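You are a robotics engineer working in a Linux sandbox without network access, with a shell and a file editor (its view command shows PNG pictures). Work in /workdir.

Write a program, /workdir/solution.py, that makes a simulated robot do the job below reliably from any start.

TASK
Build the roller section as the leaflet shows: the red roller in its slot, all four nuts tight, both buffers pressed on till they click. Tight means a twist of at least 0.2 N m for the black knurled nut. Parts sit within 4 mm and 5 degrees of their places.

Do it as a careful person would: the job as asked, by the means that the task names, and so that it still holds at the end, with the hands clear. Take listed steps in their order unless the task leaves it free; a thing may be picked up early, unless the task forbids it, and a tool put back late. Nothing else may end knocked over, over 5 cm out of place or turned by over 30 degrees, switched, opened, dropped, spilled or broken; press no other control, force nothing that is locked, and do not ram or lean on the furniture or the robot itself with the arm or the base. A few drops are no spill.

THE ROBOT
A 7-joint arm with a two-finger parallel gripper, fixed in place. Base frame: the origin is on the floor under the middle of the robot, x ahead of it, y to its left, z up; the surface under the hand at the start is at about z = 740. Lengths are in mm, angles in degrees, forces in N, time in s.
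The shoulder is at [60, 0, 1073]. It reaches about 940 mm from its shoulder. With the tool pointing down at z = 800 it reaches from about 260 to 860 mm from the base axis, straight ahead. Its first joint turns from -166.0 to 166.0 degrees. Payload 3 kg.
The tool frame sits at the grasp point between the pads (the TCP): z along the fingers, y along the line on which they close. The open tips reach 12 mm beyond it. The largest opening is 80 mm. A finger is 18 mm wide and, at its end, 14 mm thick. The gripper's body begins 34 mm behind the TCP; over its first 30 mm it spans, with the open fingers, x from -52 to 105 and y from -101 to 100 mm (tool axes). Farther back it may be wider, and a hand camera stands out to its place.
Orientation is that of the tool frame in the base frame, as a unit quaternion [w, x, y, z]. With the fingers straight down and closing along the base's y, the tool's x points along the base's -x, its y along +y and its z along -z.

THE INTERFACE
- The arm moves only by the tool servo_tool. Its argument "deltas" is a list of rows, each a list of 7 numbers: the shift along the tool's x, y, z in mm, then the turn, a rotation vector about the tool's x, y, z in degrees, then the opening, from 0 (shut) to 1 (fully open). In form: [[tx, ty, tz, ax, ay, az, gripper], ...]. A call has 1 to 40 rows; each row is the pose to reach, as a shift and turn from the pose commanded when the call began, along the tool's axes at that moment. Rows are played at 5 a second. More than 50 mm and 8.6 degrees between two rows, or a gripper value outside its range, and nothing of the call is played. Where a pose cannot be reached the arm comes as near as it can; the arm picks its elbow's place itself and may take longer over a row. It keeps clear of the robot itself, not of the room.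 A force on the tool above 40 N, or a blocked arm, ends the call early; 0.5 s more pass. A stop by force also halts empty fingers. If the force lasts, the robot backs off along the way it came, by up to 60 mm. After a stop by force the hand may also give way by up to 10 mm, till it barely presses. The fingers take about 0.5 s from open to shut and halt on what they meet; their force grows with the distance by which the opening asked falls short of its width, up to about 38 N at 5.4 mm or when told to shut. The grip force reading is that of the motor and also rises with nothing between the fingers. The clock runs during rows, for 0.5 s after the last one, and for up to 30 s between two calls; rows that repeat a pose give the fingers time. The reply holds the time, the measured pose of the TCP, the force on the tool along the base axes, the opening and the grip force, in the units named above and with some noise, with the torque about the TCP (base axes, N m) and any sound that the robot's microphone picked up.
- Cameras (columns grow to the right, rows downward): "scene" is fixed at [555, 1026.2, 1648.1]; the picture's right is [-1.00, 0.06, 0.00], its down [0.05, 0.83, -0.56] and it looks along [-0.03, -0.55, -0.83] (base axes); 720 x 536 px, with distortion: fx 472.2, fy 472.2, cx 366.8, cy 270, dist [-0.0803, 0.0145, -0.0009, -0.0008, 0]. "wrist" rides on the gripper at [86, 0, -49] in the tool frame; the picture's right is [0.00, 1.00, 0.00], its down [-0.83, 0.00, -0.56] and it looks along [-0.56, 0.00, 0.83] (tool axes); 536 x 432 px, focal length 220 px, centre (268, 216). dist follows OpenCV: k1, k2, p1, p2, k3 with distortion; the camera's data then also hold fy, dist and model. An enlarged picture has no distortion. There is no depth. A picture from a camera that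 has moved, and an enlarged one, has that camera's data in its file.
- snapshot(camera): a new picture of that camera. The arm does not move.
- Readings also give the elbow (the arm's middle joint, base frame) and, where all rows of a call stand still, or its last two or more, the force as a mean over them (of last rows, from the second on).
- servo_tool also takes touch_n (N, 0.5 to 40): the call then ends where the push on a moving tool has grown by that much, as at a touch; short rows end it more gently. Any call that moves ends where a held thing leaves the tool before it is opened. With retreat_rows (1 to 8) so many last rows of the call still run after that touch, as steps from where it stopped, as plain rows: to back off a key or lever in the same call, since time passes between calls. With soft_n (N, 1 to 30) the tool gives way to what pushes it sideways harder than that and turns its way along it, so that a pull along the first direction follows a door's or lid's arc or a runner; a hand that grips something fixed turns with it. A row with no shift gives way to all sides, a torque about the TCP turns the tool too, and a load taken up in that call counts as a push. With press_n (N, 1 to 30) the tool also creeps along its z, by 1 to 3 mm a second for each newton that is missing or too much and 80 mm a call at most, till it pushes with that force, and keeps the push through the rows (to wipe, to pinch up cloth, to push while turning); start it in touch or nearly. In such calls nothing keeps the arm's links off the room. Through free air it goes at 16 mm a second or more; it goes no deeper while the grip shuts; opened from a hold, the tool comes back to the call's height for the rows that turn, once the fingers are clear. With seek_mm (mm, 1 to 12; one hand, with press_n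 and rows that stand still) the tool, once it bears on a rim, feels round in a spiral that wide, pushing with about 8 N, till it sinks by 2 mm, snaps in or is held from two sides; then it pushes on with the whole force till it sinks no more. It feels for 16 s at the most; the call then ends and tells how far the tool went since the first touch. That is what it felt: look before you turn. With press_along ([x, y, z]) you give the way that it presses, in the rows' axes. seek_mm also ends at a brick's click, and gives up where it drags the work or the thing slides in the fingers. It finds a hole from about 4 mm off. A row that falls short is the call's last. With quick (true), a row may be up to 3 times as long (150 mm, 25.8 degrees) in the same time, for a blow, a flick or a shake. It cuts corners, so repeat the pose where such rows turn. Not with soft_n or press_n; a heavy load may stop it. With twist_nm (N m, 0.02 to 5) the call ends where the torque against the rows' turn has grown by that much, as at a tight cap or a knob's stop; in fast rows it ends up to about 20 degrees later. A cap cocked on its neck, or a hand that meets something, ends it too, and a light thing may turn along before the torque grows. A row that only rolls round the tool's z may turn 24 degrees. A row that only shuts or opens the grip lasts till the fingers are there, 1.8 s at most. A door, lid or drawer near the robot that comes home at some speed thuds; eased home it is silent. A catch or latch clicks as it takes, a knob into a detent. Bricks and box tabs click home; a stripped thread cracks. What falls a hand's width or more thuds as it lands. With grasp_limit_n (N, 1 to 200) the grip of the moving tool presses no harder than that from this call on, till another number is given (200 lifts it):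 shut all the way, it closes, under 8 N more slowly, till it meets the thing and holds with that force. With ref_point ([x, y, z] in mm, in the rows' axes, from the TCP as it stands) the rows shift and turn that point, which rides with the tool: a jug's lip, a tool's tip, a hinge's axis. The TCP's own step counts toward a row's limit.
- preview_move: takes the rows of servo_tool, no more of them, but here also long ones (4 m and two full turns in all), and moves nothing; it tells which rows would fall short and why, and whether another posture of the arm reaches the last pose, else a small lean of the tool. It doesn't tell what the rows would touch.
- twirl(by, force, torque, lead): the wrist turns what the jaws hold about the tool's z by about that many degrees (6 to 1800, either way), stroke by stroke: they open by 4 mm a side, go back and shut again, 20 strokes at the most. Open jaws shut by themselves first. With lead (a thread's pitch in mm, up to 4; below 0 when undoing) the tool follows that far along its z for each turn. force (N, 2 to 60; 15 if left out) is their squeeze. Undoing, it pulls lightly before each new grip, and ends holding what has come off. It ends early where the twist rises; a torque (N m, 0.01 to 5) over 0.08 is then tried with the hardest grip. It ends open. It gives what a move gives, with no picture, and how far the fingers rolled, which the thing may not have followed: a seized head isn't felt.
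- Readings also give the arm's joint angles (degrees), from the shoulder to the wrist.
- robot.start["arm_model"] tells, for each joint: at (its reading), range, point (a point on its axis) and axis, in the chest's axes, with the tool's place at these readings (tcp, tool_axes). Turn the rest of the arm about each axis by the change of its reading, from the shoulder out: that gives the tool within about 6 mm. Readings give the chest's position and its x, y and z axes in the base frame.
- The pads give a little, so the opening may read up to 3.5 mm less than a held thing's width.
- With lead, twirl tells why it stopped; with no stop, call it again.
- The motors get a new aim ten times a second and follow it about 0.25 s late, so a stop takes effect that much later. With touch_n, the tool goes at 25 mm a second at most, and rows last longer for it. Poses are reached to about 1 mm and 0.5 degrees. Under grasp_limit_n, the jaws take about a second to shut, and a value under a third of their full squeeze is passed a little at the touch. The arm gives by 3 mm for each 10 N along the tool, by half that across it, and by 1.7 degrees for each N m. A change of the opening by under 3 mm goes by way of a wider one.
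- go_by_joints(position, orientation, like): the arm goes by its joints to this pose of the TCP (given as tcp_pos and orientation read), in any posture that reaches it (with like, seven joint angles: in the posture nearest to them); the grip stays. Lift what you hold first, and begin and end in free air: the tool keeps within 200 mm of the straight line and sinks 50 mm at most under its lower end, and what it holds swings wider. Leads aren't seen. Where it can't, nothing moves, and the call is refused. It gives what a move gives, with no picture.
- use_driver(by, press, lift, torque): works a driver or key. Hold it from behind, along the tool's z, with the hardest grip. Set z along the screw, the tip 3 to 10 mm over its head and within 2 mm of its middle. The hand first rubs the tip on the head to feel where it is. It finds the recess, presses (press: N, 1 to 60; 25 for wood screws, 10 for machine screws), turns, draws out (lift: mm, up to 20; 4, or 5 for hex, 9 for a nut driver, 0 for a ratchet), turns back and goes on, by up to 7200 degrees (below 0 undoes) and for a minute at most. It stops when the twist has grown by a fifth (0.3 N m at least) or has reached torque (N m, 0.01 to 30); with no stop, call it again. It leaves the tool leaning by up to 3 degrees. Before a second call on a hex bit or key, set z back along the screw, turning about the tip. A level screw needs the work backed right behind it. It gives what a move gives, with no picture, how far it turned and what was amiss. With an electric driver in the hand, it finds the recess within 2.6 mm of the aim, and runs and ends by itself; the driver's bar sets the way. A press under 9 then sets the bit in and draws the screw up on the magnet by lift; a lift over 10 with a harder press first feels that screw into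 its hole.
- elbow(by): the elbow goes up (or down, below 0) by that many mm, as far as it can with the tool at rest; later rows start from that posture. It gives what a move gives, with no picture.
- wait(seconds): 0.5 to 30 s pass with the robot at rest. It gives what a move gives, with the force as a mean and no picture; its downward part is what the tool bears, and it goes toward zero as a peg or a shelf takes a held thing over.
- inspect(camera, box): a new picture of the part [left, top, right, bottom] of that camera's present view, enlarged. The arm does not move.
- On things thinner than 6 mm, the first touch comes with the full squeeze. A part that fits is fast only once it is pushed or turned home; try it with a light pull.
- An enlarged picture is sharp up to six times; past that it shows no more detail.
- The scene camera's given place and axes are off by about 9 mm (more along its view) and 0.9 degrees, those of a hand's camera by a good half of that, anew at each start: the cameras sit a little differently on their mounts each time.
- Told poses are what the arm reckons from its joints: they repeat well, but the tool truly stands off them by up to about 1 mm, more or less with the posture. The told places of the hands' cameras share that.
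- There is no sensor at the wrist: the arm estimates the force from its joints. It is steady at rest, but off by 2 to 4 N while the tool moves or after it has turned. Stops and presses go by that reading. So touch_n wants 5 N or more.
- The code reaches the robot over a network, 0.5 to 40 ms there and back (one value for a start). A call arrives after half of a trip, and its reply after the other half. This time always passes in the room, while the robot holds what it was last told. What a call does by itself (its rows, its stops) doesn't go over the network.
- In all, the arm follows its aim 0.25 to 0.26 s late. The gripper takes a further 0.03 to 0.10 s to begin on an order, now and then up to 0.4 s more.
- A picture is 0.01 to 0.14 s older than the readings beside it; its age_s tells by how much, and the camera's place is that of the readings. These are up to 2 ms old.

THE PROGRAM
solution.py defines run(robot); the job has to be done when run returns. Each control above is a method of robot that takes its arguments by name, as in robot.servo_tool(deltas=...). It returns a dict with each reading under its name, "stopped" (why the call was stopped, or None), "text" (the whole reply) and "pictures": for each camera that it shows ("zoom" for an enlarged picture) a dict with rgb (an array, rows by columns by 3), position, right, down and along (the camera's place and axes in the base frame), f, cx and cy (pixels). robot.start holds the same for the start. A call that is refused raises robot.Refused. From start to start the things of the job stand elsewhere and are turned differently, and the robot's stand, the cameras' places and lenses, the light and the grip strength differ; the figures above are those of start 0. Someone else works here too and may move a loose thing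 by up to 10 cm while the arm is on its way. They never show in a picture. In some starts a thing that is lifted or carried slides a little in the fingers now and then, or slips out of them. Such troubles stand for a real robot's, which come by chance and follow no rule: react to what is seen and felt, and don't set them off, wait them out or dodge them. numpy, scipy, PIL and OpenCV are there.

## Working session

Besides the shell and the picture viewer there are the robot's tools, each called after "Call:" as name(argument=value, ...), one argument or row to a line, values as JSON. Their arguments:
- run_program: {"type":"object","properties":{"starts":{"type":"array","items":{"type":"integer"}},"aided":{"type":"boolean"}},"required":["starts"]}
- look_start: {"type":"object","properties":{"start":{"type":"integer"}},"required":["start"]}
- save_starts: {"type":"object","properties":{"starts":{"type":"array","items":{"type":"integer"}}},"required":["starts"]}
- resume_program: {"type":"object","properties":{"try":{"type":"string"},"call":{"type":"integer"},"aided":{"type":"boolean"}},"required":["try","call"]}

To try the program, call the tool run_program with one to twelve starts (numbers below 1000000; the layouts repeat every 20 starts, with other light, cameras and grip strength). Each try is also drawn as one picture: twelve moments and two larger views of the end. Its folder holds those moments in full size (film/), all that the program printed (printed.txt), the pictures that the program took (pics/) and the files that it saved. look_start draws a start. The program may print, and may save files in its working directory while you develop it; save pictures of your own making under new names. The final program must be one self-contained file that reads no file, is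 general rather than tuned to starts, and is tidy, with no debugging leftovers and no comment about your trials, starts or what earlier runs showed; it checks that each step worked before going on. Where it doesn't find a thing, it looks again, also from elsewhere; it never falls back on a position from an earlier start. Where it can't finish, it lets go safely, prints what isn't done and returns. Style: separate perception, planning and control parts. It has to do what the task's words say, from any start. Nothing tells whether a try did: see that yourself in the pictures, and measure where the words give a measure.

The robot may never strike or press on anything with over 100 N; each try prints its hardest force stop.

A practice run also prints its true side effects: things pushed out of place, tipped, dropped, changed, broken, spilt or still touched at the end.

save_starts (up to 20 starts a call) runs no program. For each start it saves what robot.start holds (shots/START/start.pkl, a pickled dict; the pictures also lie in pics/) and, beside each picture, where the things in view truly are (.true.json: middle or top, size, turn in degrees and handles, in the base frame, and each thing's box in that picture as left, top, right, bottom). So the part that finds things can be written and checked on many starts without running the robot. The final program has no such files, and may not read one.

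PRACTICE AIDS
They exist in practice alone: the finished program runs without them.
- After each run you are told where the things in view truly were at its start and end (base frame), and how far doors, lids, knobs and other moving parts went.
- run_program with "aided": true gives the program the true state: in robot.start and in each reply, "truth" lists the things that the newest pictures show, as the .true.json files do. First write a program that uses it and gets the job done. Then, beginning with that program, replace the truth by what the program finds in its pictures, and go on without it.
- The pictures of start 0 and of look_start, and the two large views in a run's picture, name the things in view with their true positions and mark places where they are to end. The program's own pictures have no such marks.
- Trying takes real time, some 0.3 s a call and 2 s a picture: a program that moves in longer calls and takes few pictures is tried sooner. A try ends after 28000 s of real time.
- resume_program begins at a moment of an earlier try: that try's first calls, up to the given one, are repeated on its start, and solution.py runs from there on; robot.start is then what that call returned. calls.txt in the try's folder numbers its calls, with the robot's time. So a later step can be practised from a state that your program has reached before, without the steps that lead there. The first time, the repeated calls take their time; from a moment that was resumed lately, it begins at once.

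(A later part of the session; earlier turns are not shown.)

View /workdir/pics/m0.png

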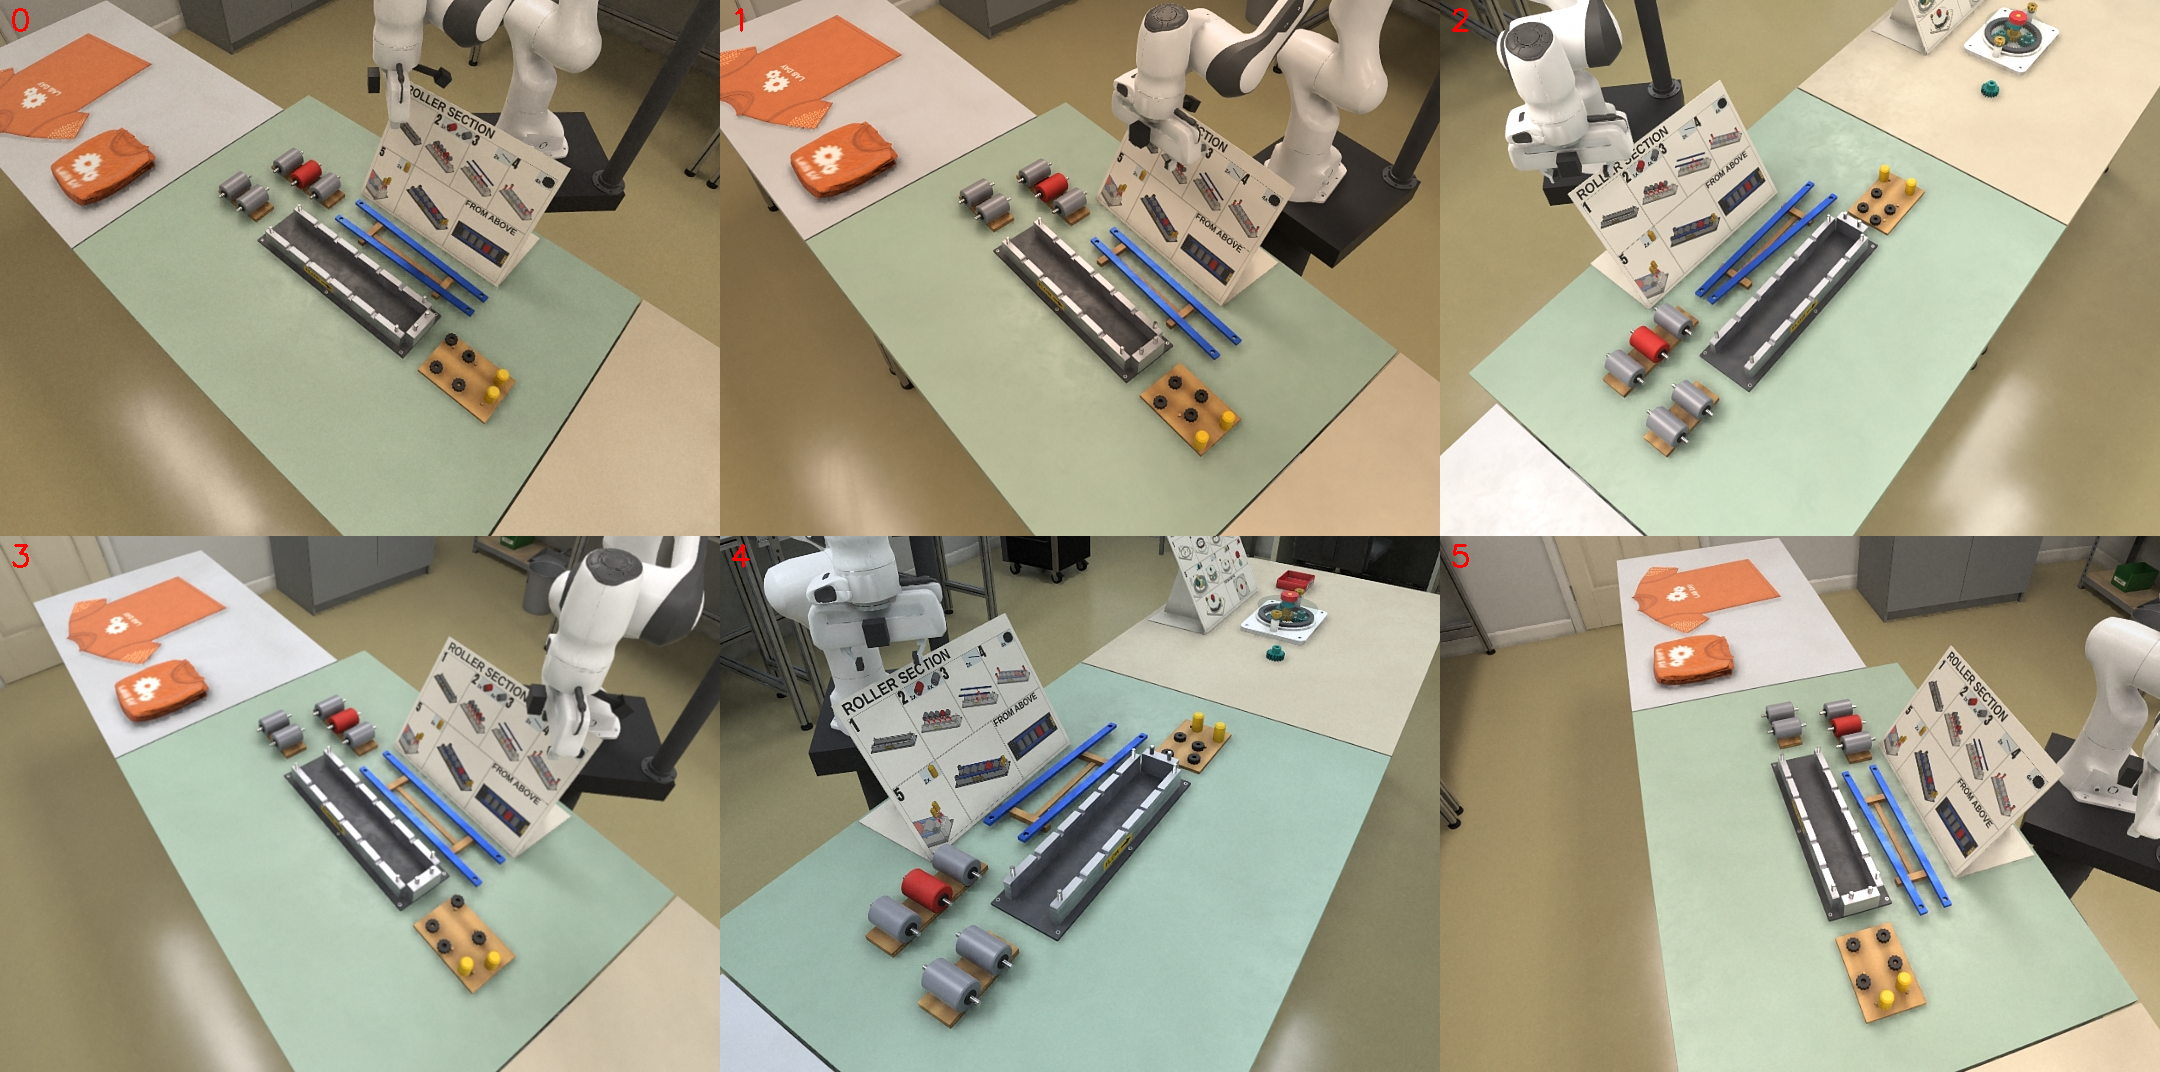

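View /workdir/pics/m6.png

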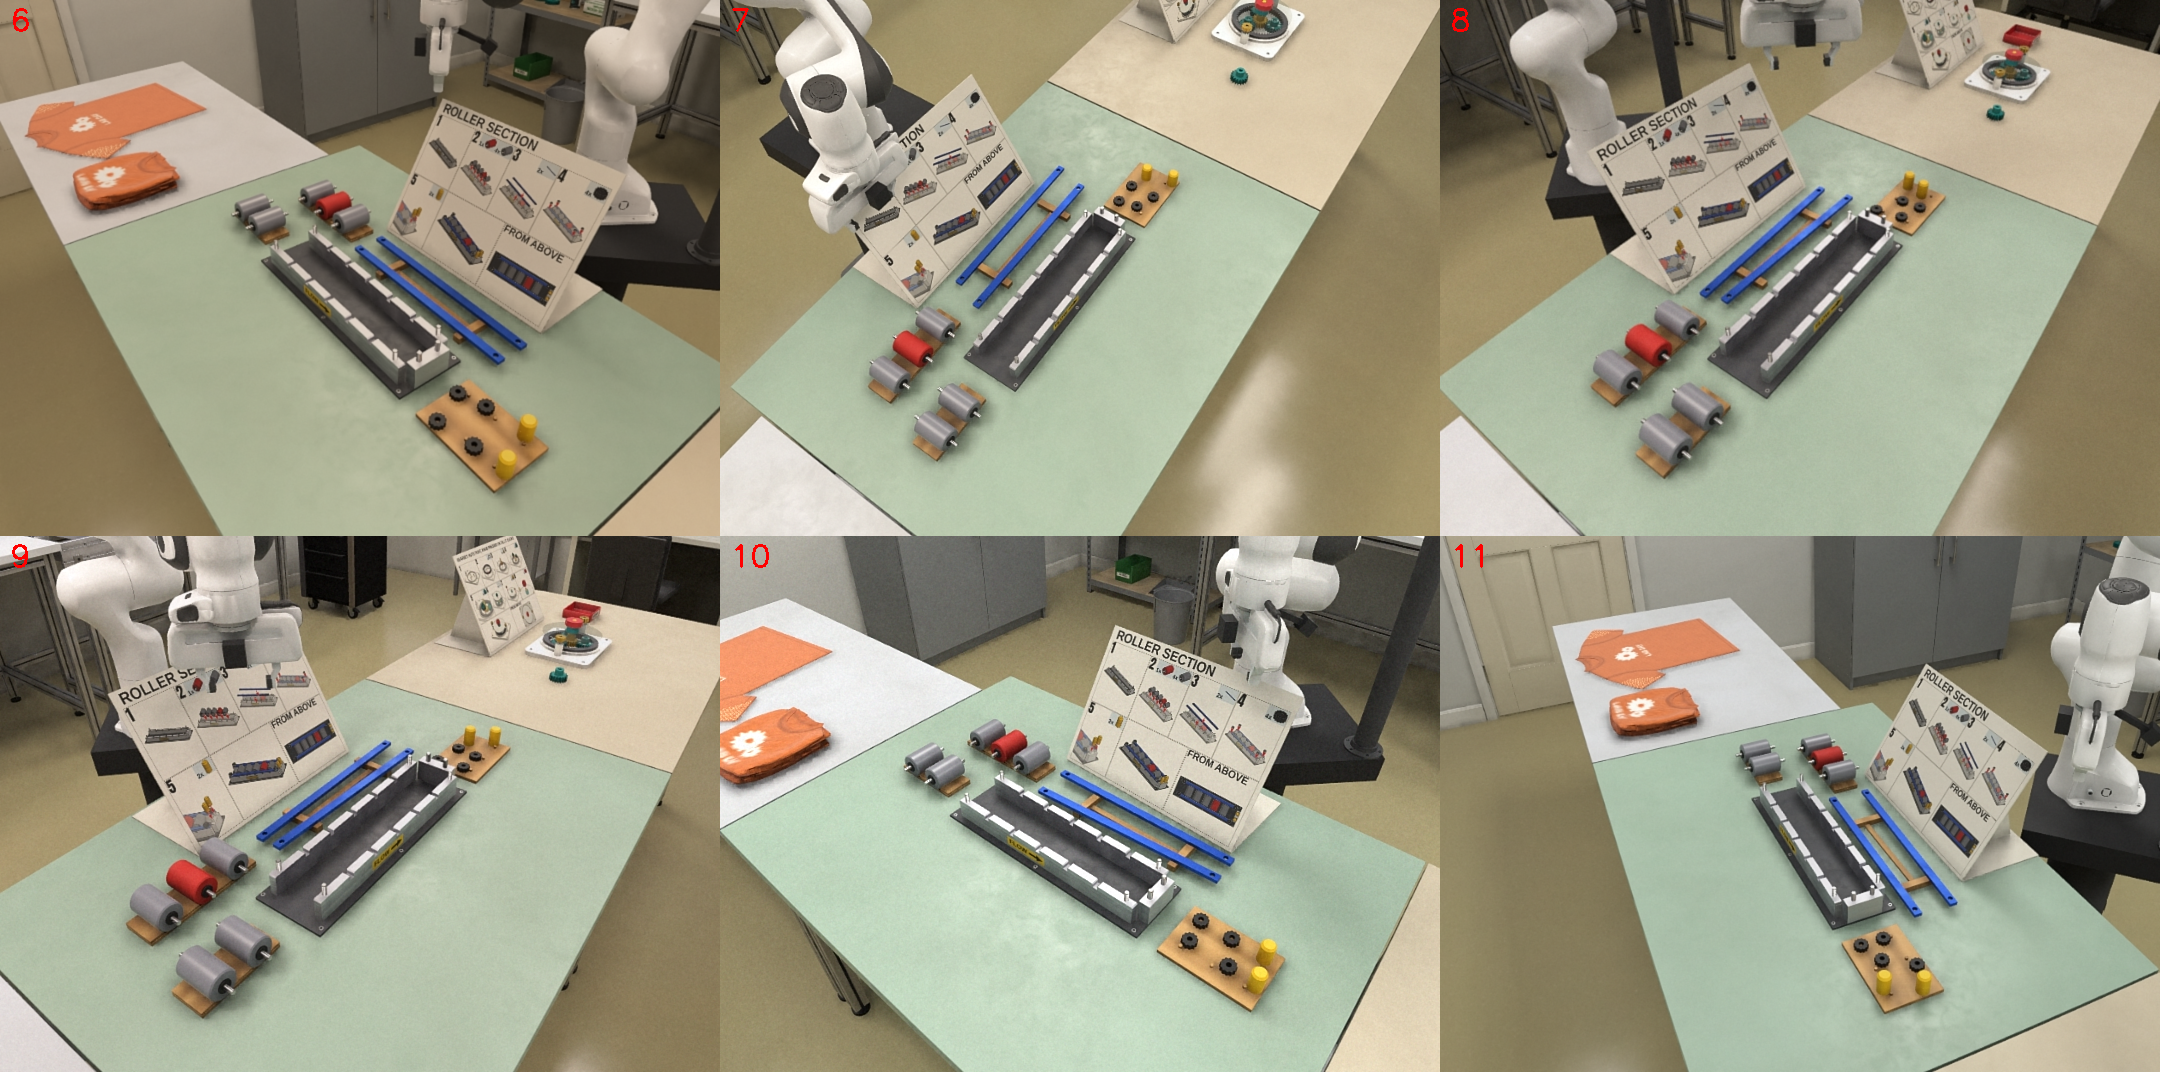

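View /workdir/pics/m12.png

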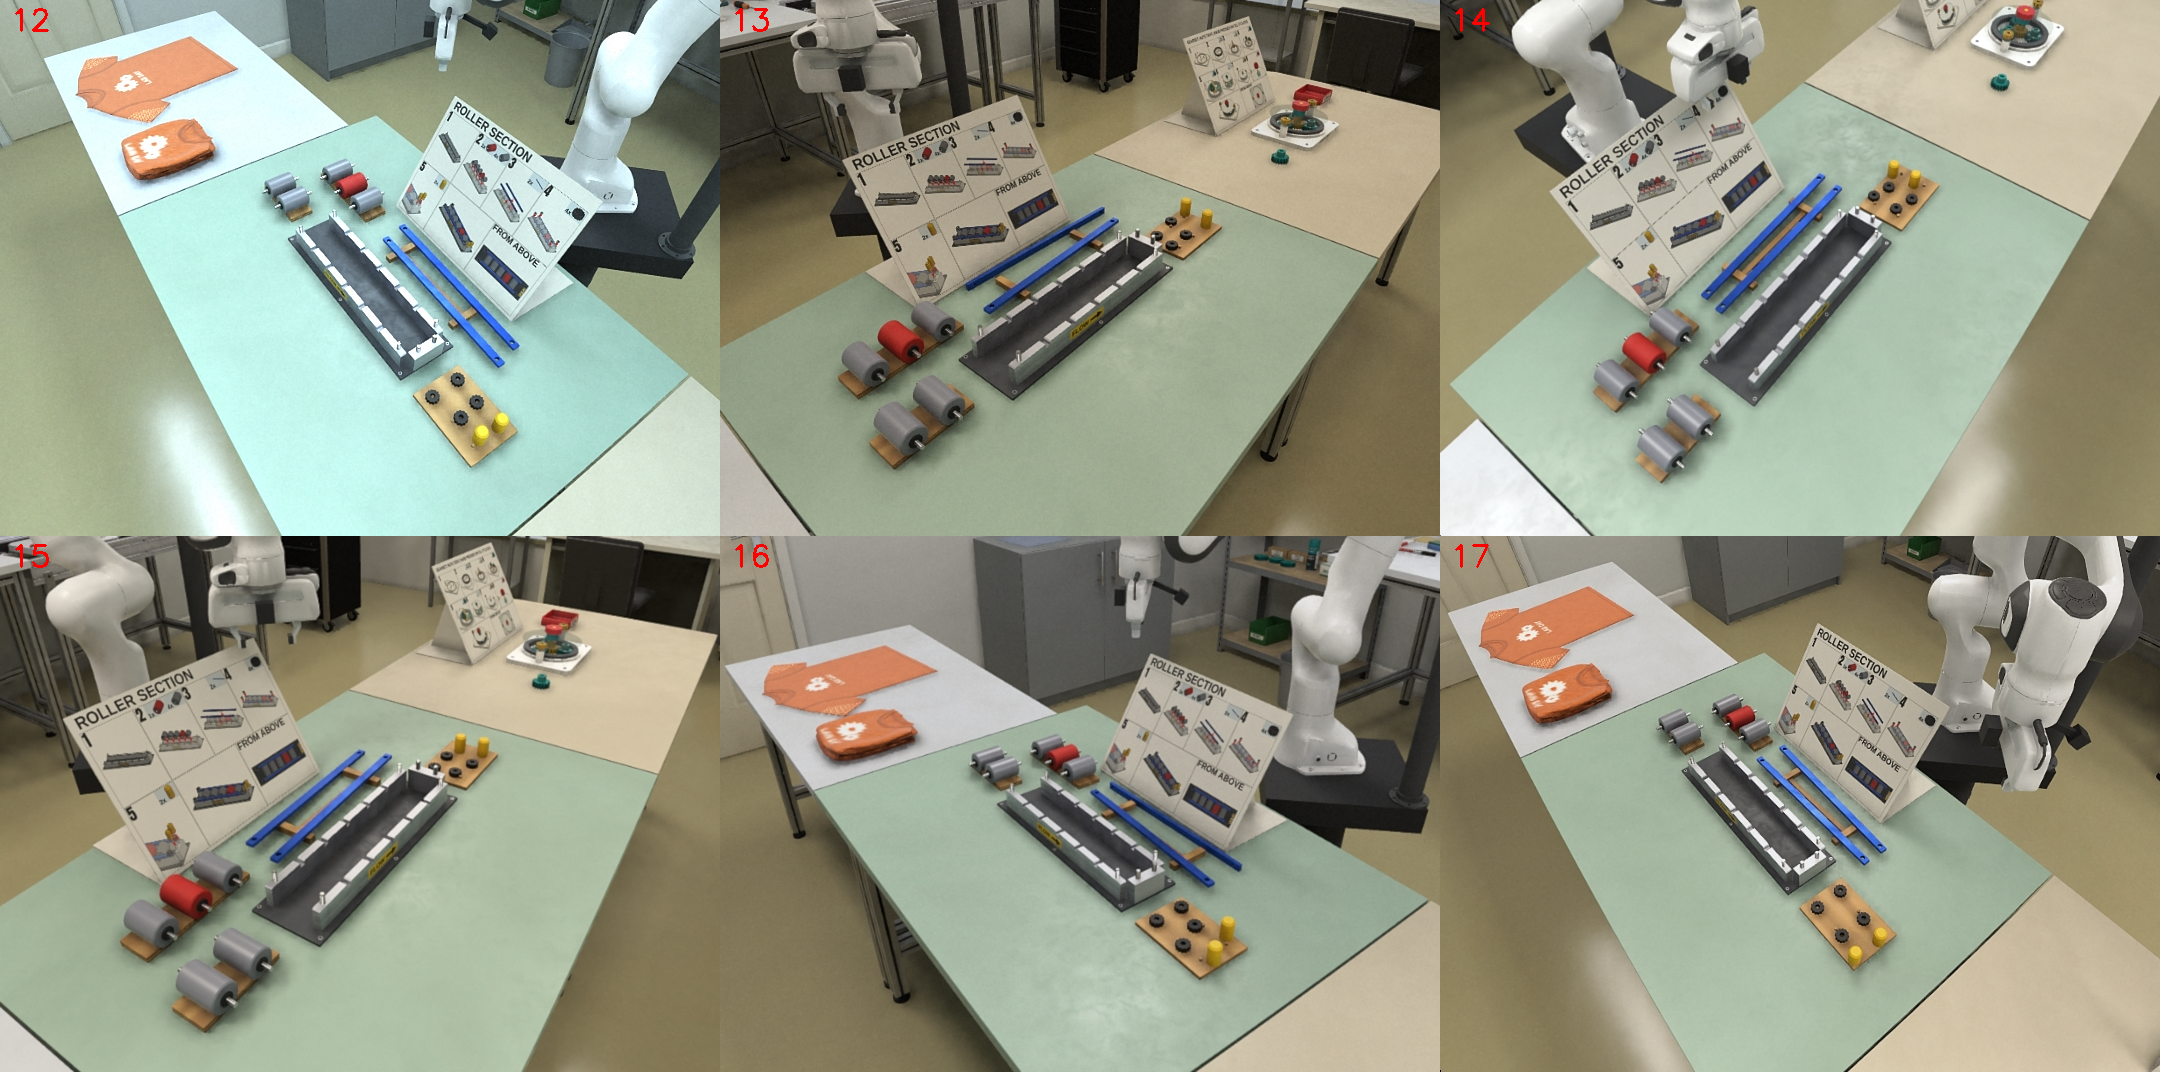

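```bash
cd /workdir; python3 -c "
import json
for s in range(20):
    t=json.load(open(f'shots/{s}/pics/000_scene.true.json'))
    print(s,' | '.join(th['name'].split()[0][:4]+' %d,%d,%d'%(th['centre'][0],th['centre'][1],th['yaw']) for th in t['things']))
"
```

```text
0 grey 695,90,135 | grey 599,186,135 | grey 827,170,135 | red 647,138,135 | grey 779,218,135 | blue 430,416,135 | blue 386,376,132 | blac 383,671,135 | blac 343,711,135 | yell 286,739,131 | blac 343,612,138 | blac 313,652,143 | yell 261,706,130 | leaf 296,268,135
1 grey 555,-428,90 | grey 555,-292,90 | grey 705,-464,90 | red 555,-360,90 | grey 705,-396,90 | blue 591,23,87 | blue 535,29,88 | blac 754,217,85 | blac 729,274,95 | yell 758,325,81 | blac 702,206,91 | blac 685,260,90 | yell 692,330,83 | leaf 392,-70,89
2 grey 695,90,135 | grey 599,186,135 | grey 827,170,135 | red 647,138,135 | grey 779,218,135 | blue 427,415,130 | blue 393,379,135 | blac 381,650,132 | blac 355,690,141 | yell 304,748,134 | blac 340,629,135 | blac 301,668,135 | yell 253,695,133 | leaf 333,219,133
3 grey 695,90,135 | grey 599,186,135 | grey 827,170,135 | red 647,138,135 | grey 779,218,135 | blue 436,429,135 | blue 387,369,135 | blac 383,671,135 | blac 359,709,135 | yell 320,747,132 | blac 337,612,137 | blac 294,684,136 | yell 273,730,131 | leaf 297,271,134
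4 grey 695,90,135 | grey 599,186,135 | grey 827,170,135 | red 647,138,135 | grey 779,218,135 | blue 417,445,132 | blue 361,390,132 | blac 383,671,135 | blac 341,695,124 | yell 320,748,138 | blac 355,623,135 | blac 301,668,135 | yell 272,717,136 | leaf 340,220,135
5 grey 695,90,135 | grey 599,186,135 | grey 827,170,135 | red 647,138,135 | grey 779,218,135 | blue 436,417,138 | blue 393,373,135 | blac 383,671,135 | blac 337,727,131 | yell 289,743,131 | blac 340,629,135 | blac 301,668,135 | yell 274,700,139 | leaf 340,220,135
6 grey 695,90,135 | grey 599,186,135 | grey 827,170,135 | red 647,138,135 | grey 779,218,135 | blue 430,416,135 | blue 391,378,135 | blac 386,687,133 | blac 332,723,133 | yell 290,757,135 | blac 357,629,130 | blac 314,651,145 | yell 258,693,149 | leaf 304,253,137
7 grey 555,-428,90 | grey 555,-292,90 | grey 705,-464,90 | red 555,-360,90 | grey 705,-396,90 | blue 589,-9,90 | blue 513,21,91 | blac 728,214,95 | blac 745,260,90 | yell 759,325,90 | blac 685,204,90 | blac 685,260,90 | yell 698,306,112 | leaf 388,-67,90
8 grey 695,90,135 | grey 599,186,135 | grey 827,170,135 | red 647,138,135 | grey 779,218,135 | blue 422,417,132 | blue 392,369,136 | blac 368,661,129 | blac 343,711,135 | yell 297,729,138 | blac 336,613,129 | blac 315,679,137 | yell 261,708,135 | leaf 297,258,134
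9 grey 695,90,135 | grey 599,186,135 | grey 827,170,135 | red 647,138,135 | grey 779,218,135 | blue 435,417,133 | blue 401,382,136 | blac 375,657,131 | blac 337,695,143 | yell 286,753,142 | blac 340,612,129 | blac 301,668,135 | yell 275,700,139 | leaf 340,220,135
10 grey 695,90,135 | grey 599,186,135 | grey 827,170,135 | red 647,138,135 | grey 779,218,135 | blue 437,414,138 | blue 395,370,135 | blac 367,664,139 | blac 319,716,153 | yell 288,751,133 | blac 340,629,135 | blac 301,668,135 | yell 259,706,137 | leaf 313,254,132
11 grey 695,90,135 | grey 599,186,135 | grey 827,170,135 | red 647,138,135 | grey 779,218,135 | blue 445,422,134 | blue 388,369,133 | blac 383,671,135 | blac 339,690,134 | yell 319,746,139 | blac 351,642,133 | blac 279,679,123 | yell 258,723,138 | leaf 336,215,135
12 grey 695,90,135 | grey 599,186,135 | grey 827,170,135 | red 647,138,135 | grey 779,218,135 | blue 396,440,133 | blue 367,394,133 | blac 383,672,136 | blac 329,704,131 | yell 294,737,137 | blac 340,629,135 | blac 302,668,132 | yell 261,708,135 | leaf 314,250,134
13 grey 695,90,135 | grey 599,186,135 | grey 827,170,135 | red 647,138,135 | grey 779,218,135 | blue 420,411,137 | blue 346,378,133 | blac 380,654,131 | blac 341,693,122 | yell 303,748,125 | blac 340,629,135 | blac 284,672,135 | yell 246,713,136 | leaf 323,230,135
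14 grey 555,-428,90 | grey 555,-292,90 | grey 705,-464,90 | red 555,-360,90 | grey 705,-396,90 | blue 598,-10,90 | blue 551,-4,91 | blac 732,216,88 | blac 745,260,90 | yell 725,303,90 | blac 673,218,86 | blac 685,260,90 | yell 670,301,93 | leaf 396,-85,90
15 grey 695,90,135 | grey 599,186,135 | grey 827,170,135 | red 647,138,135 | grey 779,218,135 | blue 428,411,138 | blue 378,368,140 | blac 369,664,130 | blac 343,710,142 | yell 305,748,160 | blac 340,629,135 | blac 301,668,135 | yell 278,706,139 | leaf 370,178,134
16 grey 695,90,135 | grey 599,186,135 | grey 827,170,135 | red 647,138,135 | grey 779,218,135 | blue 420,415,132 | blue 376,354,136 | blac 381,670,141 | blac 333,725,118 | yell 283,750,137 | blac 340,629,135 | blac 315,675,139 | yell 261,690,135 | leaf 340,220,135
17 grey 695,90,135 | grey 599,186,135 | grey 827,170,135 | red 647,138,135 | grey 779,218,135 | blue 430,416,135 | blue 387,374,132 | blac 383,671,135 | blac 331,725,117 | yell 305,767,139 | blac 340,629,135 | blac 291,685,111 | yell 260,726,137
18 grey 695,90,135 | grey 599,186,135 | grey 827,170,135 | red 647,138,135 | grey 779,218,135 | blue 400,431,134 | blue 357,383,138 | blac 377,653,132 | blac 345,685,129 | yell 289,745,134 | blac 340,629,135 | blac 301,668,135 | yell 260,692,142 | leaf 351,201,135
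19 grey 695,90,135 | grey 599,186,135 | grey 827,170,135 | red 647,138,135 | grey 779,218,135 | blue 419,408,135 | blue 393,341,134 | blac 397,679,135 | blac 356,701,138 | yell 302,770,140 | blac 351,642,127 | blac 317,675,133 | yell 279,727,131 | leaf 340,220,135
```

```bash
cd /workdir; python3 -c "
import json
for s in range(20):
    t=json.load(open(f'shots/{s}/pics/000_scene.true.json'))
    for th in t['things']:
        if th['tilt'] or th['foot_top_z'] not in ([746,794],[754,762],[748,759],[748,788],[740,1005]) or 'blue' in th['name']: print(s,th)
"
cat > solution.py <<'E'
import numpy as np, cv2
def run(robot):
    r=robot.inspect(camera='scene',box=[400,90,640,340]); print(r['text'])
    r=robot.inspect(camera='scene',box=[480,220,580,320])
    r=robot.inspect(camera='scene',box=[250,210,470,410])
    r=robot.inspect(camera='scene',box=[360,310,470,410])
    r=robot.inspect(camera='scene',box=[410,370,560,500])
    r=robot.inspect(camera='scene',box=[220,170,380,260])
    print({k:(v if k!='rgb' else v.shape) for k,v in r['pictures']['zoom'].items()})
    print(r.keys()); print(r.get('truth'))
E
```

```text
0 {'name': 'blue keeper bar', 'centre': [430.0, 416.0, 758.0], 'size': [400.0, 16.0, 8.0], 'yaw': 135.0, 'tilt': 0, 'foot_top_z': [754.0, 762.0], 'box': [335, 215, 475, 317]}
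0 {'name': 'blue keeper bar', 'centre': [386.0, 376.0, 758.0], 'size': [400.0, 16.0, 8.0], 'yaw': 132.0, 'tilt': 0, 'foot_top_z': [754.0, 762.0], 'box': [355, 199, 488, 303]}
1 {'name': 'blue keeper bar', 'centre': [591.0, 23.0, 758.0], 'size': [400.0, 16.0, 8.0], 'yaw': 87.0, 'tilt': 0, 'foot_top_z': [754.0, 762.0], 'box': [370, 237, 500, 360]}
1 {'name': 'blue keeper bar', 'centre': [535.0, 29.0, 758.0], 'size': [400.0, 16.0, 8.0], 'yaw': 88.0, 'tilt': 0, 'foot_top_z': [754.0, 762.0], 'box': [390, 226, 522, 346]}
2 {'name': 'blue keeper bar', 'centre': [427.0, 415.0, 758.0], 'size': [400.0, 16.0, 8.0], 'yaw': 130.0, 'tilt': 0, 'foot_top_z': [754.0, 762.0], 'box': [267, 193, 398, 305]}
2 {'name': 'blue keeper bar', 'centre': [393.0, 379.0, 758.0], 'size': [400.0, 16.0, 8.0], 'yaw': 135.0, 'tilt': 0, 'foot_top_z': [754.0, 762.0], 'box': [255, 180, 374, 298]}
3 {'name': 'blue keeper bar', 'centre': [436.0, 429.0, 758.0], 'size': [400.0, 16.0, 8.0], 'yaw': 135.0, 'tilt': 0, 'foot_top_z': [754.0, 762.0], 'box': [359, 230, 483, 352]}
3 {'name': 'blue keeper bar', 'centre': [387.0, 369.0, 758.0], 'size': [400.0, 16.0, 8.0], 'yaw': 135.0, 'tilt': 0, 'foot_top_z': [754.0, 762.0], 'box': [383, 215, 506, 330]}
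4 {'name': 'blue keeper bar', 'centre': [417.0, 445.0, 758.0], 'size': [400.0, 16.0, 8.0], 'yaw': 132.0, 'tilt': 0, 'foot_top_z': [754.0, 762.0], 'box': [297, 197, 428, 307]}
4 {'name': 'blue keeper bar', 'centre': [361.0, 390.0, 758.0], 'size': [400.0, 16.0, 8.0], 'yaw': 132.0, 'tilt': 0, 'foot_top_z': [754.0, 762.0], 'box': [263, 186, 397, 291]}
5 {'name': 'blue keeper bar', 'centre': [436.0, 417.0, 758.0], 'size': [400.0, 16.0, 8.0], 'yaw': 138.0, 'tilt': 0, 'foot_top_z': [754.0, 762.0], 'box': [401, 235, 488, 380]}
5 {'name': 'blue keeper bar', 'centre': [393.0, 373.0, 758.0], 'size': [400.0, 16.0, 8.0], 'yaw': 135.0, 'tilt': 0, 'foot_top_z': [754.0, 762.0], 'box': [429, 228, 512, 372]}
6 {'name': 'blue keeper bar', 'centre': [430.0, 416.0, 758.0], 'size': [400.0, 16.0, 8.0], 'yaw': 135.0, 'tilt': 0, 'foot_top_z': [754.0, 762.0], 'box': [355, 245, 506, 366]}
6 {'name': 'blue keeper bar', 'centre': [391.0, 378.0, 758.0], 'size': [400.0, 16.0, 8.0], 'yaw': 135.0, 'tilt': 0, 'foot_top_z': [754.0, 762.0], 'box': [376, 235, 528, 352]}
7 {'name': 'blue keeper bar', 'centre': [589.0, -9.0, 758.0], 'size': [400.0, 16.0, 8.0], 'yaw': 90.0, 'tilt': 0, 'foot_top_z': [754.0, 762.0], 'box': [253, 183, 364, 309]}
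7 {'name': 'blue keeper bar', 'centre': [513.0, 21.0, 744.0], 'size': [400.0, 16.0, 8.0], 'yaw': 91.0, 'tilt': 0, 'foot_top_z': [740.0, 748.0], 'box': [236, 165, 345, 286]}
8 {'name': 'blue keeper bar', 'centre': [422.0, 417.0, 758.0], 'size': [400.0, 16.0, 8.0], 'yaw': 132.0, 'tilt': 0, 'foot_top_z': [754.0, 762.0], 'box': [281, 194, 413, 305]}
8 {'name': 'blue keeper bar', 'centre': [392.0, 369.0, 758.0], 'size': [400.0, 16.0, 8.0], 'yaw': 136.0, 'tilt': 0, 'foot_top_z': [754.0, 762.0], 'box': [259, 186, 385, 299]}
9 {'name': 'blue keeper bar', 'centre': [435.0, 417.0, 758.0], 'size': [400.0, 16.0, 8.0], 'yaw': 133.0, 'tilt': 0, 'foot_top_z': [754.0, 762.0], 'box': [273, 211, 414, 315]}
9 {'name': 'blue keeper bar', 'centre': [401.0, 382.0, 758.0], 'size': [400.0, 16.0, 8.0], 'yaw': 136.0, 'tilt': 0, 'foot_top_z': [754.0, 762.0], 'box': [256, 204, 391, 306]}
10 {'name': 'blue keeper bar', 'centre': [437.0, 414.0, 758.0], 'size': [400.0, 16.0, 8.0], 'yaw': 138.0, 'tilt': 0, 'foot_top_z': [754.0, 762.0], 'box': [318, 250, 502, 348]}
10 {'name': 'blue keeper bar', 'centre': [395.0, 370.0, 758.0], 'size': [400.0, 16.0, 8.0], 'yaw': 135.0, 'tilt': 0, 'foot_top_z': [754.0, 762.0], 'box': [340, 234, 515, 331]}
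11 {'name': 'blue keeper bar', 'centre': [445.0, 422.0, 758.0], 'size': [400.0, 16.0, 8.0], 'yaw': 134.0, 'tilt': 0, 'foot_top_z': [754.0, 762.0], 'box': [389, 261, 483, 382]}
11 {'name': 'blue keeper bar', 'centre': [388.0, 369.0, 758.0], 'size': [400.0, 16.0, 8.0], 'yaw': 133.0, 'tilt': 0, 'foot_top_z': [754.0, 762.0], 'box': [421, 253, 518, 371]}
12 {'name': 'blue keeper bar', 'centre': [396.0, 440.0, 758.0], 'size': [400.0, 16.0, 8.0], 'yaw': 133.0, 'tilt': 0, 'foot_top_z': [754.0, 762.0], 'box': [383, 236, 506, 369]}
12 {'name': 'blue keeper bar', 'centre': [367.0, 394.0, 758.0], 'size': [400.0, 16.0, 8.0], 'yaw': 133.0, 'tilt': 0, 'foot_top_z': [754.0, 762.0], 'box': [399, 224, 520, 352]}
13 {'name': 'blue keeper bar', 'centre': [420.0, 411.0, 758.0], 'size': [400.0, 16.0, 8.0], 'yaw': 137.0, 'tilt': 0, 'foot_top_z': [754.0, 762.0], 'box': [264, 217, 399, 315]}
13 {'name': 'blue keeper bar', 'centre': [346.0, 378.0, 748.0], 'size': [400.0, 16.0, 8.0], 'yaw': 133.0, 'tilt': 90, 'foot_top_z': [740.0, 756.0], 'box': [246, 206, 385, 292]}
14 {'name': 'blue keeper bar', 'centre': [598.0, -10.0, 758.0], 'size': [400.0, 16.0, 8.0], 'yaw': 90.0, 'tilt': 0, 'foot_top_z': [754.0, 762.0], 'box': [275, 185, 402, 314]}
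14 {'name': 'blue keeper bar', 'centre': [551.0, -4.0, 758.0], 'size': [400.0, 16.0, 8.0], 'yaw': 91.0, 'tilt': 0, 'foot_top_z': [754.0, 762.0], 'box': [261, 174, 386, 300]}
15 {'name': 'blue keeper bar', 'centre': [428.0, 411.0, 758.0], 'size': [400.0, 16.0, 8.0], 'yaw': 138.0, 'tilt': 0, 'foot_top_z': [754.0, 762.0], 'box': [270, 217, 392, 328]}
15 {'name': 'blue keeper bar', 'centre': [378.0, 368.0, 753.0], 'size': [400.0, 16.0, 8.0], 'yaw': 140.0, 'tilt': 3, 'foot_top_z': [740.0, 766.0], 'box': [246, 213, 365, 312]}
16 {'name': 'blue keeper bar', 'centre': [420.0, 415.0, 758.0], 'size': [400.0, 16.0, 8.0], 'yaw': 132.0, 'tilt': 0, 'foot_top_z': [754.0, 762.0], 'box': [370, 253, 495, 352]}
16 {'name': 'blue keeper bar', 'centre': [376.0, 354.0, 748.0], 'size': [400.0, 16.0, 8.0], 'yaw': 136.0, 'tilt': 90, 'foot_top_z': [740.0, 756.0], 'box': [390, 245, 522, 337]}
17 {'name': 'blue keeper bar', 'centre': [430.0, 416.0, 758.0], 'size': [400.0, 16.0, 8.0], 'yaw': 135.0, 'tilt': 0, 'foot_top_z': [754.0, 762.0], 'box': [317, 220, 430, 330]}
17 {'name': 'blue keeper bar', 'centre': [387.0, 374.0, 758.0], 'size': [400.0, 16.0, 8.0], 'yaw': 132.0, 'tilt': 0, 'foot_top_z': [754.0, 762.0], 'box': [340, 208, 447, 317]}
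18 {'name': 'blue keeper bar', 'centre': [400.0, 431.0, 758.0], 'size': [400.0, 16.0, 8.0], 'yaw': 134.0, 'tilt': 0, 'foot_top_z': [754.0, 762.0], 'box': [377, 220, 490, 343]}
18 {'name': 'blue keeper bar', 'centre': [357.0, 383.0, 752.0], 'size': [400.0, 16.0, 8.0], 'yaw': 138.0, 'tilt': 2, 'foot_top_z': [740.0, 765.0], 'box': [391, 210, 512, 323]}
19 {'name': 'blue keeper bar', 'centre': [419.0, 408.0, 758.0], 'size': [400.0, 16.0, 8.0], 'yaw': 135.0, 'tilt': 0, 'foot_top_z': [754.0, 762.0], 'box': [287, 216, 373, 328]}
19 {'name': 'blue keeper bar', 'centre': [393.0, 341.0, 744.0], 'size': [400.0, 16.0, 8.0], 'yaw': 134.0, 'tilt': 0, 'foot_top_z': [740.0, 748.0], 'box': [251, 222, 344, 332]}
```

Call:
run_program(
  starts=[6],
  aided=true,
)

```text
start 6: the program ran to its end; ended at 0 s after 6 calls; force stops 0; side effects: none; picture: runs/002_start6/film.png
truly, at the start (base frame, mm): grey drum roller middle [695.0, 90.0, 770.0], turned 135.0 degrees; grey drum roller middle [599.0, 186.0, 770.0], turned 135.0 degrees; grey drum roller middle [827.0, 170.0, 770.0], turned 135.0 degrees; red brake roller middle [647.0, 138.0, 770.0], turned 135.0 degrees; grey drum roller middle [779.0, 218.0, 770.0], turned 135.0 degrees; blue keeper bar middle [430.0, 416.0, 758.0], turned 135.0 degrees; blue keeper bar middle [391.0, 378.0, 758.0], turned 135.0 degrees; black knurled nut middle [386.0, 687.0, 753.0], turned 133.0 degrees; black knurled nut middle [332.0, 723.0, 753.0], turned 133.0 degrees; yellow end buffer middle [290.0, 757.0, 768.0], turned 135.0 degrees; black knurled nut middle [357.0, 629.0, 753.0], turned 130.0 degrees; black knurled nut middle [314.0, 651.0, 753.0], turned 145.0 degrees; yellow end buffer middle [258.0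, 693.0, 768.0], turned 149.0 degrees; leaflet middle [304.0, 253.0, 873.0], turned 137.0 degrees
truly, at the end (base frame, mm): grey drum roller middle [695.0, 90.0, 770.0], turned 135.0 degrees; grey drum roller middle [599.0, 186.0, 770.0], turned 135.0 degrees; grey drum roller middle [827.0, 170.0, 770.0], turned 135.0 degrees; red brake roller middle [647.0, 138.0, 770.0], turned 135.0 degrees; grey drum roller middle [779.0, 218.0, 770.0], turned 135.0 degrees; blue keeper bar middle [430.0, 416.0, 758.0], turned 135.0 degrees; blue keeper bar middle [391.0, 378.0, 758.0], turned 135.0 degrees; black knurled nut middle [386.0, 687.0, 753.0], turned 133.0 degrees; black knurled nut middle [332.0, 723.0, 753.0], turned 133.0 degrees; yellow end buffer middle [290.0, 757.0, 768.0], turned 135.0 degrees; black knurled nut middle [357.0, 629.0, 753.0], turned 130.0 degrees; black knurled nut middle [314.0, 651.0, 753.0], turned 145.0 degrees; yellow end buffer middle [258.0, 693.0, 768.0], turned 149.0 degrees; leaflet middle [304.0, 253.0, 873.0], turned 137.0 degrees
2.11 times; it has an f, cx and cy of its own
{'position': array([ 404.9, 1224.9, 1455.3]), 'right': array([-0.9881, -0.1538,  0.    ]), 'down': array([-0.0956,  0.614 , -0.7835]), 'along': array([ 0.1205, -0.7742, -0.6214]), 'f': 2565.8, 'cx': 660.8, 'cy': 517.2, 'age_s': 0.054, 'rgb': (540, 720, 3)}
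dict_keys(['stopped', 'text', '4.47 times; it has an f, cx and cy of its own', 'truth', 'pictures'])
[{'name': 'grey drum roller', 'centre': [695.0, 90.0, 770.0], 'size': [48.0, 104.0, 48.0], 'yaw': 135.0, 'tilt': 0, 'foot_top_z': [746.0, 794.0]}, {'name': 'grey drum roller', 'centre': [599.0, 186.0, 770.0], 'size': [48.0, 104.0, 48.0], 'yaw': 135.0, 'tilt': 0, 'foot_top_z': [746.0, 794.0]}, {'name': 'grey drum roller', 'centre': [827.0, 170.0, 770.0], 'size': [48.0, 104.0, 48.0], 'yaw': 135.0, 'tilt': 0, 'foot_top_z': [746.0, 794.0]}, {'name': 'red brake roller', 'centre': [647.0, 138.0, 770.0], 'size': [48.0, 104.0, 48.0], 'yaw': 135.0, 'tilt': 0, 'foot_top_z': [746.0, 794.0]}, {'name': 'grey drum roller', 'centre': [779.0, 218.0, 770.0], 'size': [48.0, 104.0, 48.0], 'yaw': 135.0, 'tilt': 0, 'foot_top_z': [746.0, 794.0]}, {'name': 'blue keeper bar', 'centre': [430.0, 416.0, 758.0], 'size': [400.0, 16.0, 8.0], 'yaw': 135.0, 'tilt': 0, 'foot_top_z': [754.0, 762.0]}, {'name': 'blue keeper bar', 'centre': [391.0, 378.0, 758.0], 'size': [400.0, 16.0, 8.0], 'yaw': 135.0, 'tilt': 0, 'foot_top_z': [754.0, 762.0]}, {'name': 'black knurled nut', 'centre': [386.0, 687.0, 753.0], 'size': [26.0, 26.0, 11.0], 'yaw': 133.0, 'tilt': 0, 'foot_top_z': [748.0, 759.0]}, {'name': 'black knurled nut', 'centre': [332.0, 723.0, 753.0], 'size': [26.0, 26.0, 11.0], 'yaw': 133.0, 'tilt': 0, 'foot_top_z': [748.0, 759.0]}, {'name': 'yellow end buffer', 'centre': [290.0, 757.0, 768.0], 'size': [24.0, 24.0, 40.0], 'yaw': 135.0, 'tilt': 0, 'foot_top_z': [748.0, 788.0]}, {'name': 'black knurled nut', 'centre': [357.0, 629.0, 753.0], 'size': [26.0, 26.0, 11.0], 'yaw': 130.0, 'tilt': 0, 'foot_top_z': [748.0, 759.0]}, {'name': 'black knurled nut', 'centre': [314.0, 651.0, 753.0], 'size': [26.0, 26.0, 11.0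], 'yaw': 145.0, 'tilt': 0, 'foot_top_z': [748.0, 759.0]}, {'name': 'yellow end buffer', 'centre': [258.0, 693.0, 768.0], 'size': [24.0, 24.0, 40.0], 'yaw': 149.0, 'tilt': 0, 'foot_top_z': [748.0, 788.0]}, {'name': 'leaflet', 'centre': [304.0, 253.0, 873.0], 'size': [420.0, 193.0, 265.0], 'yaw': 137.0, 'tilt': 0, 'foot_top_z': [740.0, 1005.0]}]
```

Call:
look_start(
  start=13,
)

```text
clock: 0.0
tcp_pos: [385.3, 91.2, 1079.7]
orientation: [0.0, 0.0, 1.0, 0.0]
force: [0.0, 0.0, 0.0]
moment: [0.0, 0.0, 0.0]
gripper_width: 79.9
gripper_force: 0.1
joint angles: [23.4, -39.1, -7.0, 153.2, -4.8, 65.7, 19.9]
elbow: [-60.0, -63.0, 1370.2]
chest position: [0.1, -0.1, 1073.0]
chest axes: [[1.0, 0.0, 0.0], [0.0, 1.0, 0.0], [0.0, 0.0, 1.0]]
pictures: runs/003_start13/pics/000_scene.png, runs/003_start13/pics/000_wrist.png
```

```bash
cd /workdir; ls -R runs/002_start6; cat runs/002_start6/calls.txt
```

```text
runs/002_start6:
calls.txt
film
film.png
pics
printed.txt
solution.py

runs/002_start6/film:
00_0s.png
01_0s.png
02_0s.png
03_0s.png
04_0s.png
05_0s.png
06_0s.png
07_0s.png
08_0s.png
09_0s.png
10_0s.png
11_0s.png

runs/002_start6/pics:
000_scene.json
000_scene.png
000_wrist.json
000_wrist.png
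001_zoom.json
001_zoom.png
002_zoom.json
002_zoom.png
003_zoom.json
003_zoom.png
004_zoom.json
004_zoom.png
005_zoom.json
005_zoom.png
006_zoom.json
006_zoom.png
1 0.0 s inspect
2 0.1 s inspect
3 0.1 s inspect
4 0.1 s inspect
5 0.2 s inspect
6 0.2 s inspect
```

View /workdir/runs/002_start6/film.png

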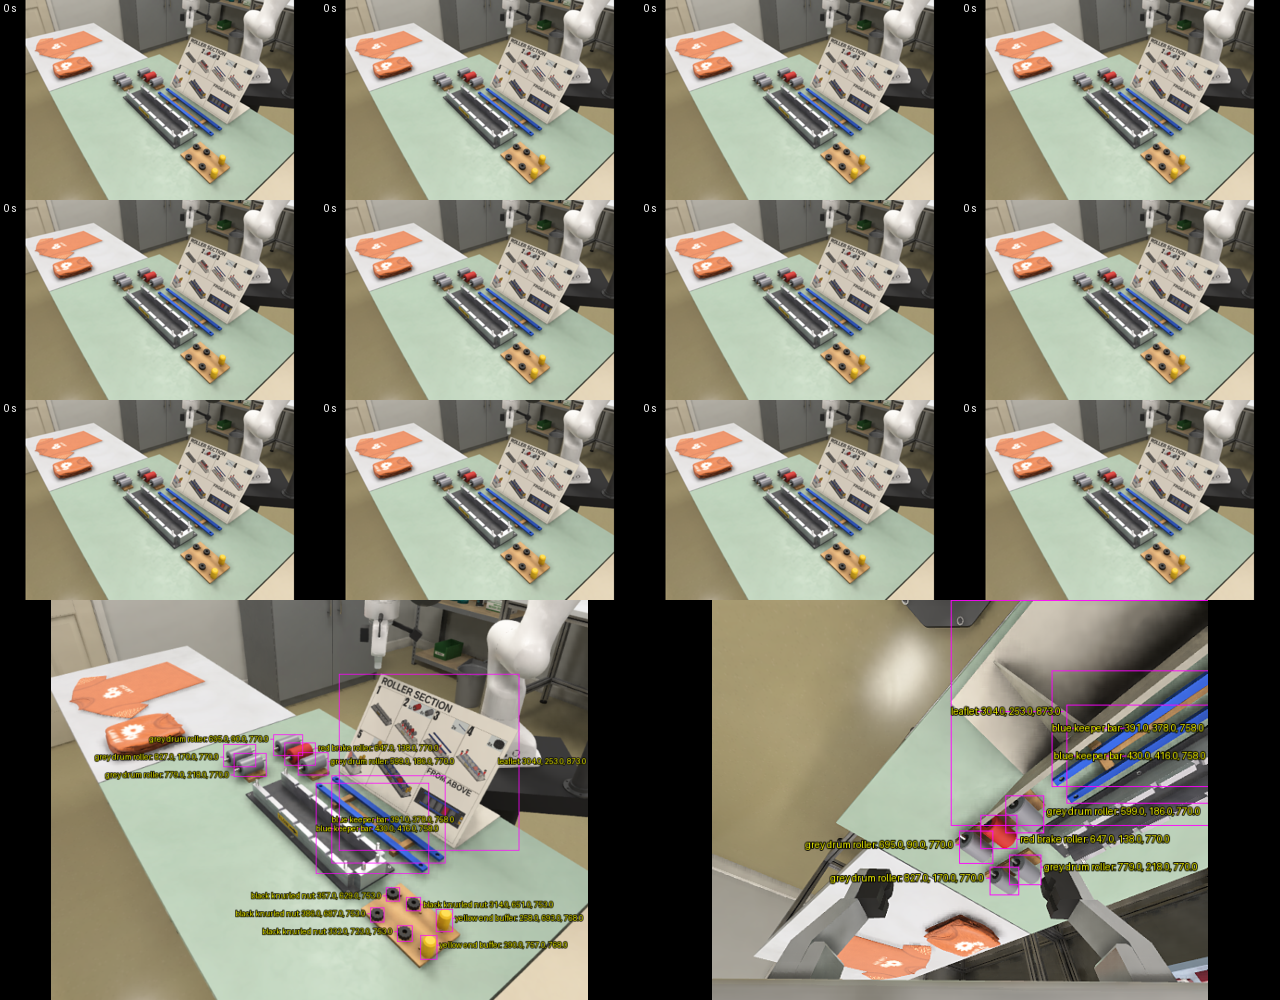

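View /workdir/runs/002_start6/pics/001_zoom.png

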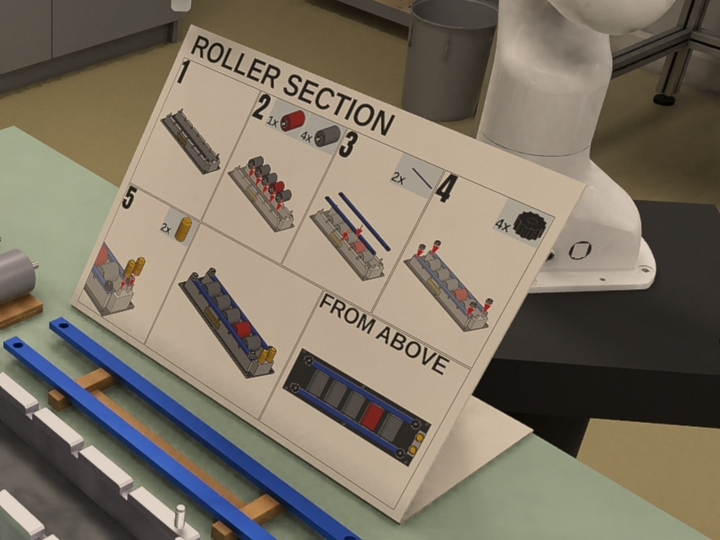

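```bash
cd /workdir; mkdir -p dev; cat > dev/mont.py <<'E'
import sys,cv2,numpy as np
def mont(paths,out,cols=2,w=None,label=True):
    ims=[cv2.imread(p) if isinstance(p,str) else p for p in paths]
    if w: ims=[cv2.resize(i,(w,int(i.shape[0]*w/i.shape[1])),interpolation=cv2.INTER_AREA) for i in ims]
    H=max(i.shape[0] for i in ims); W=max(i.shape[1] for i in ims)
    rows=(len(ims)+cols-1)//cols
    o=np.zeros((rows*H,cols*W,3),np.uint8)
    for k,i in enumerate(ims):
        y,x=(k//cols)*H,(k%cols)*W
        o[y:y+i.shape[0],x:x+i.shape[1]]=i
        if label and isinstance(paths[k],str): cv2.putText(o,paths[k].split('/')[-1][:-4],(x+4,y+14),0,0.5,(255,0,255),1)
    cv2.imwrite(out,o)
if __name__=='__main__':
    mont(sys.argv[4:],sys.argv[1],int(sys.argv[2]),int(sys.argv[3]) or None)
E
python3 dev/mont.py pics/a.png 2 0 runs/002_start6/pics/00[2456]_zoom.png
```

```text
(no output)
```

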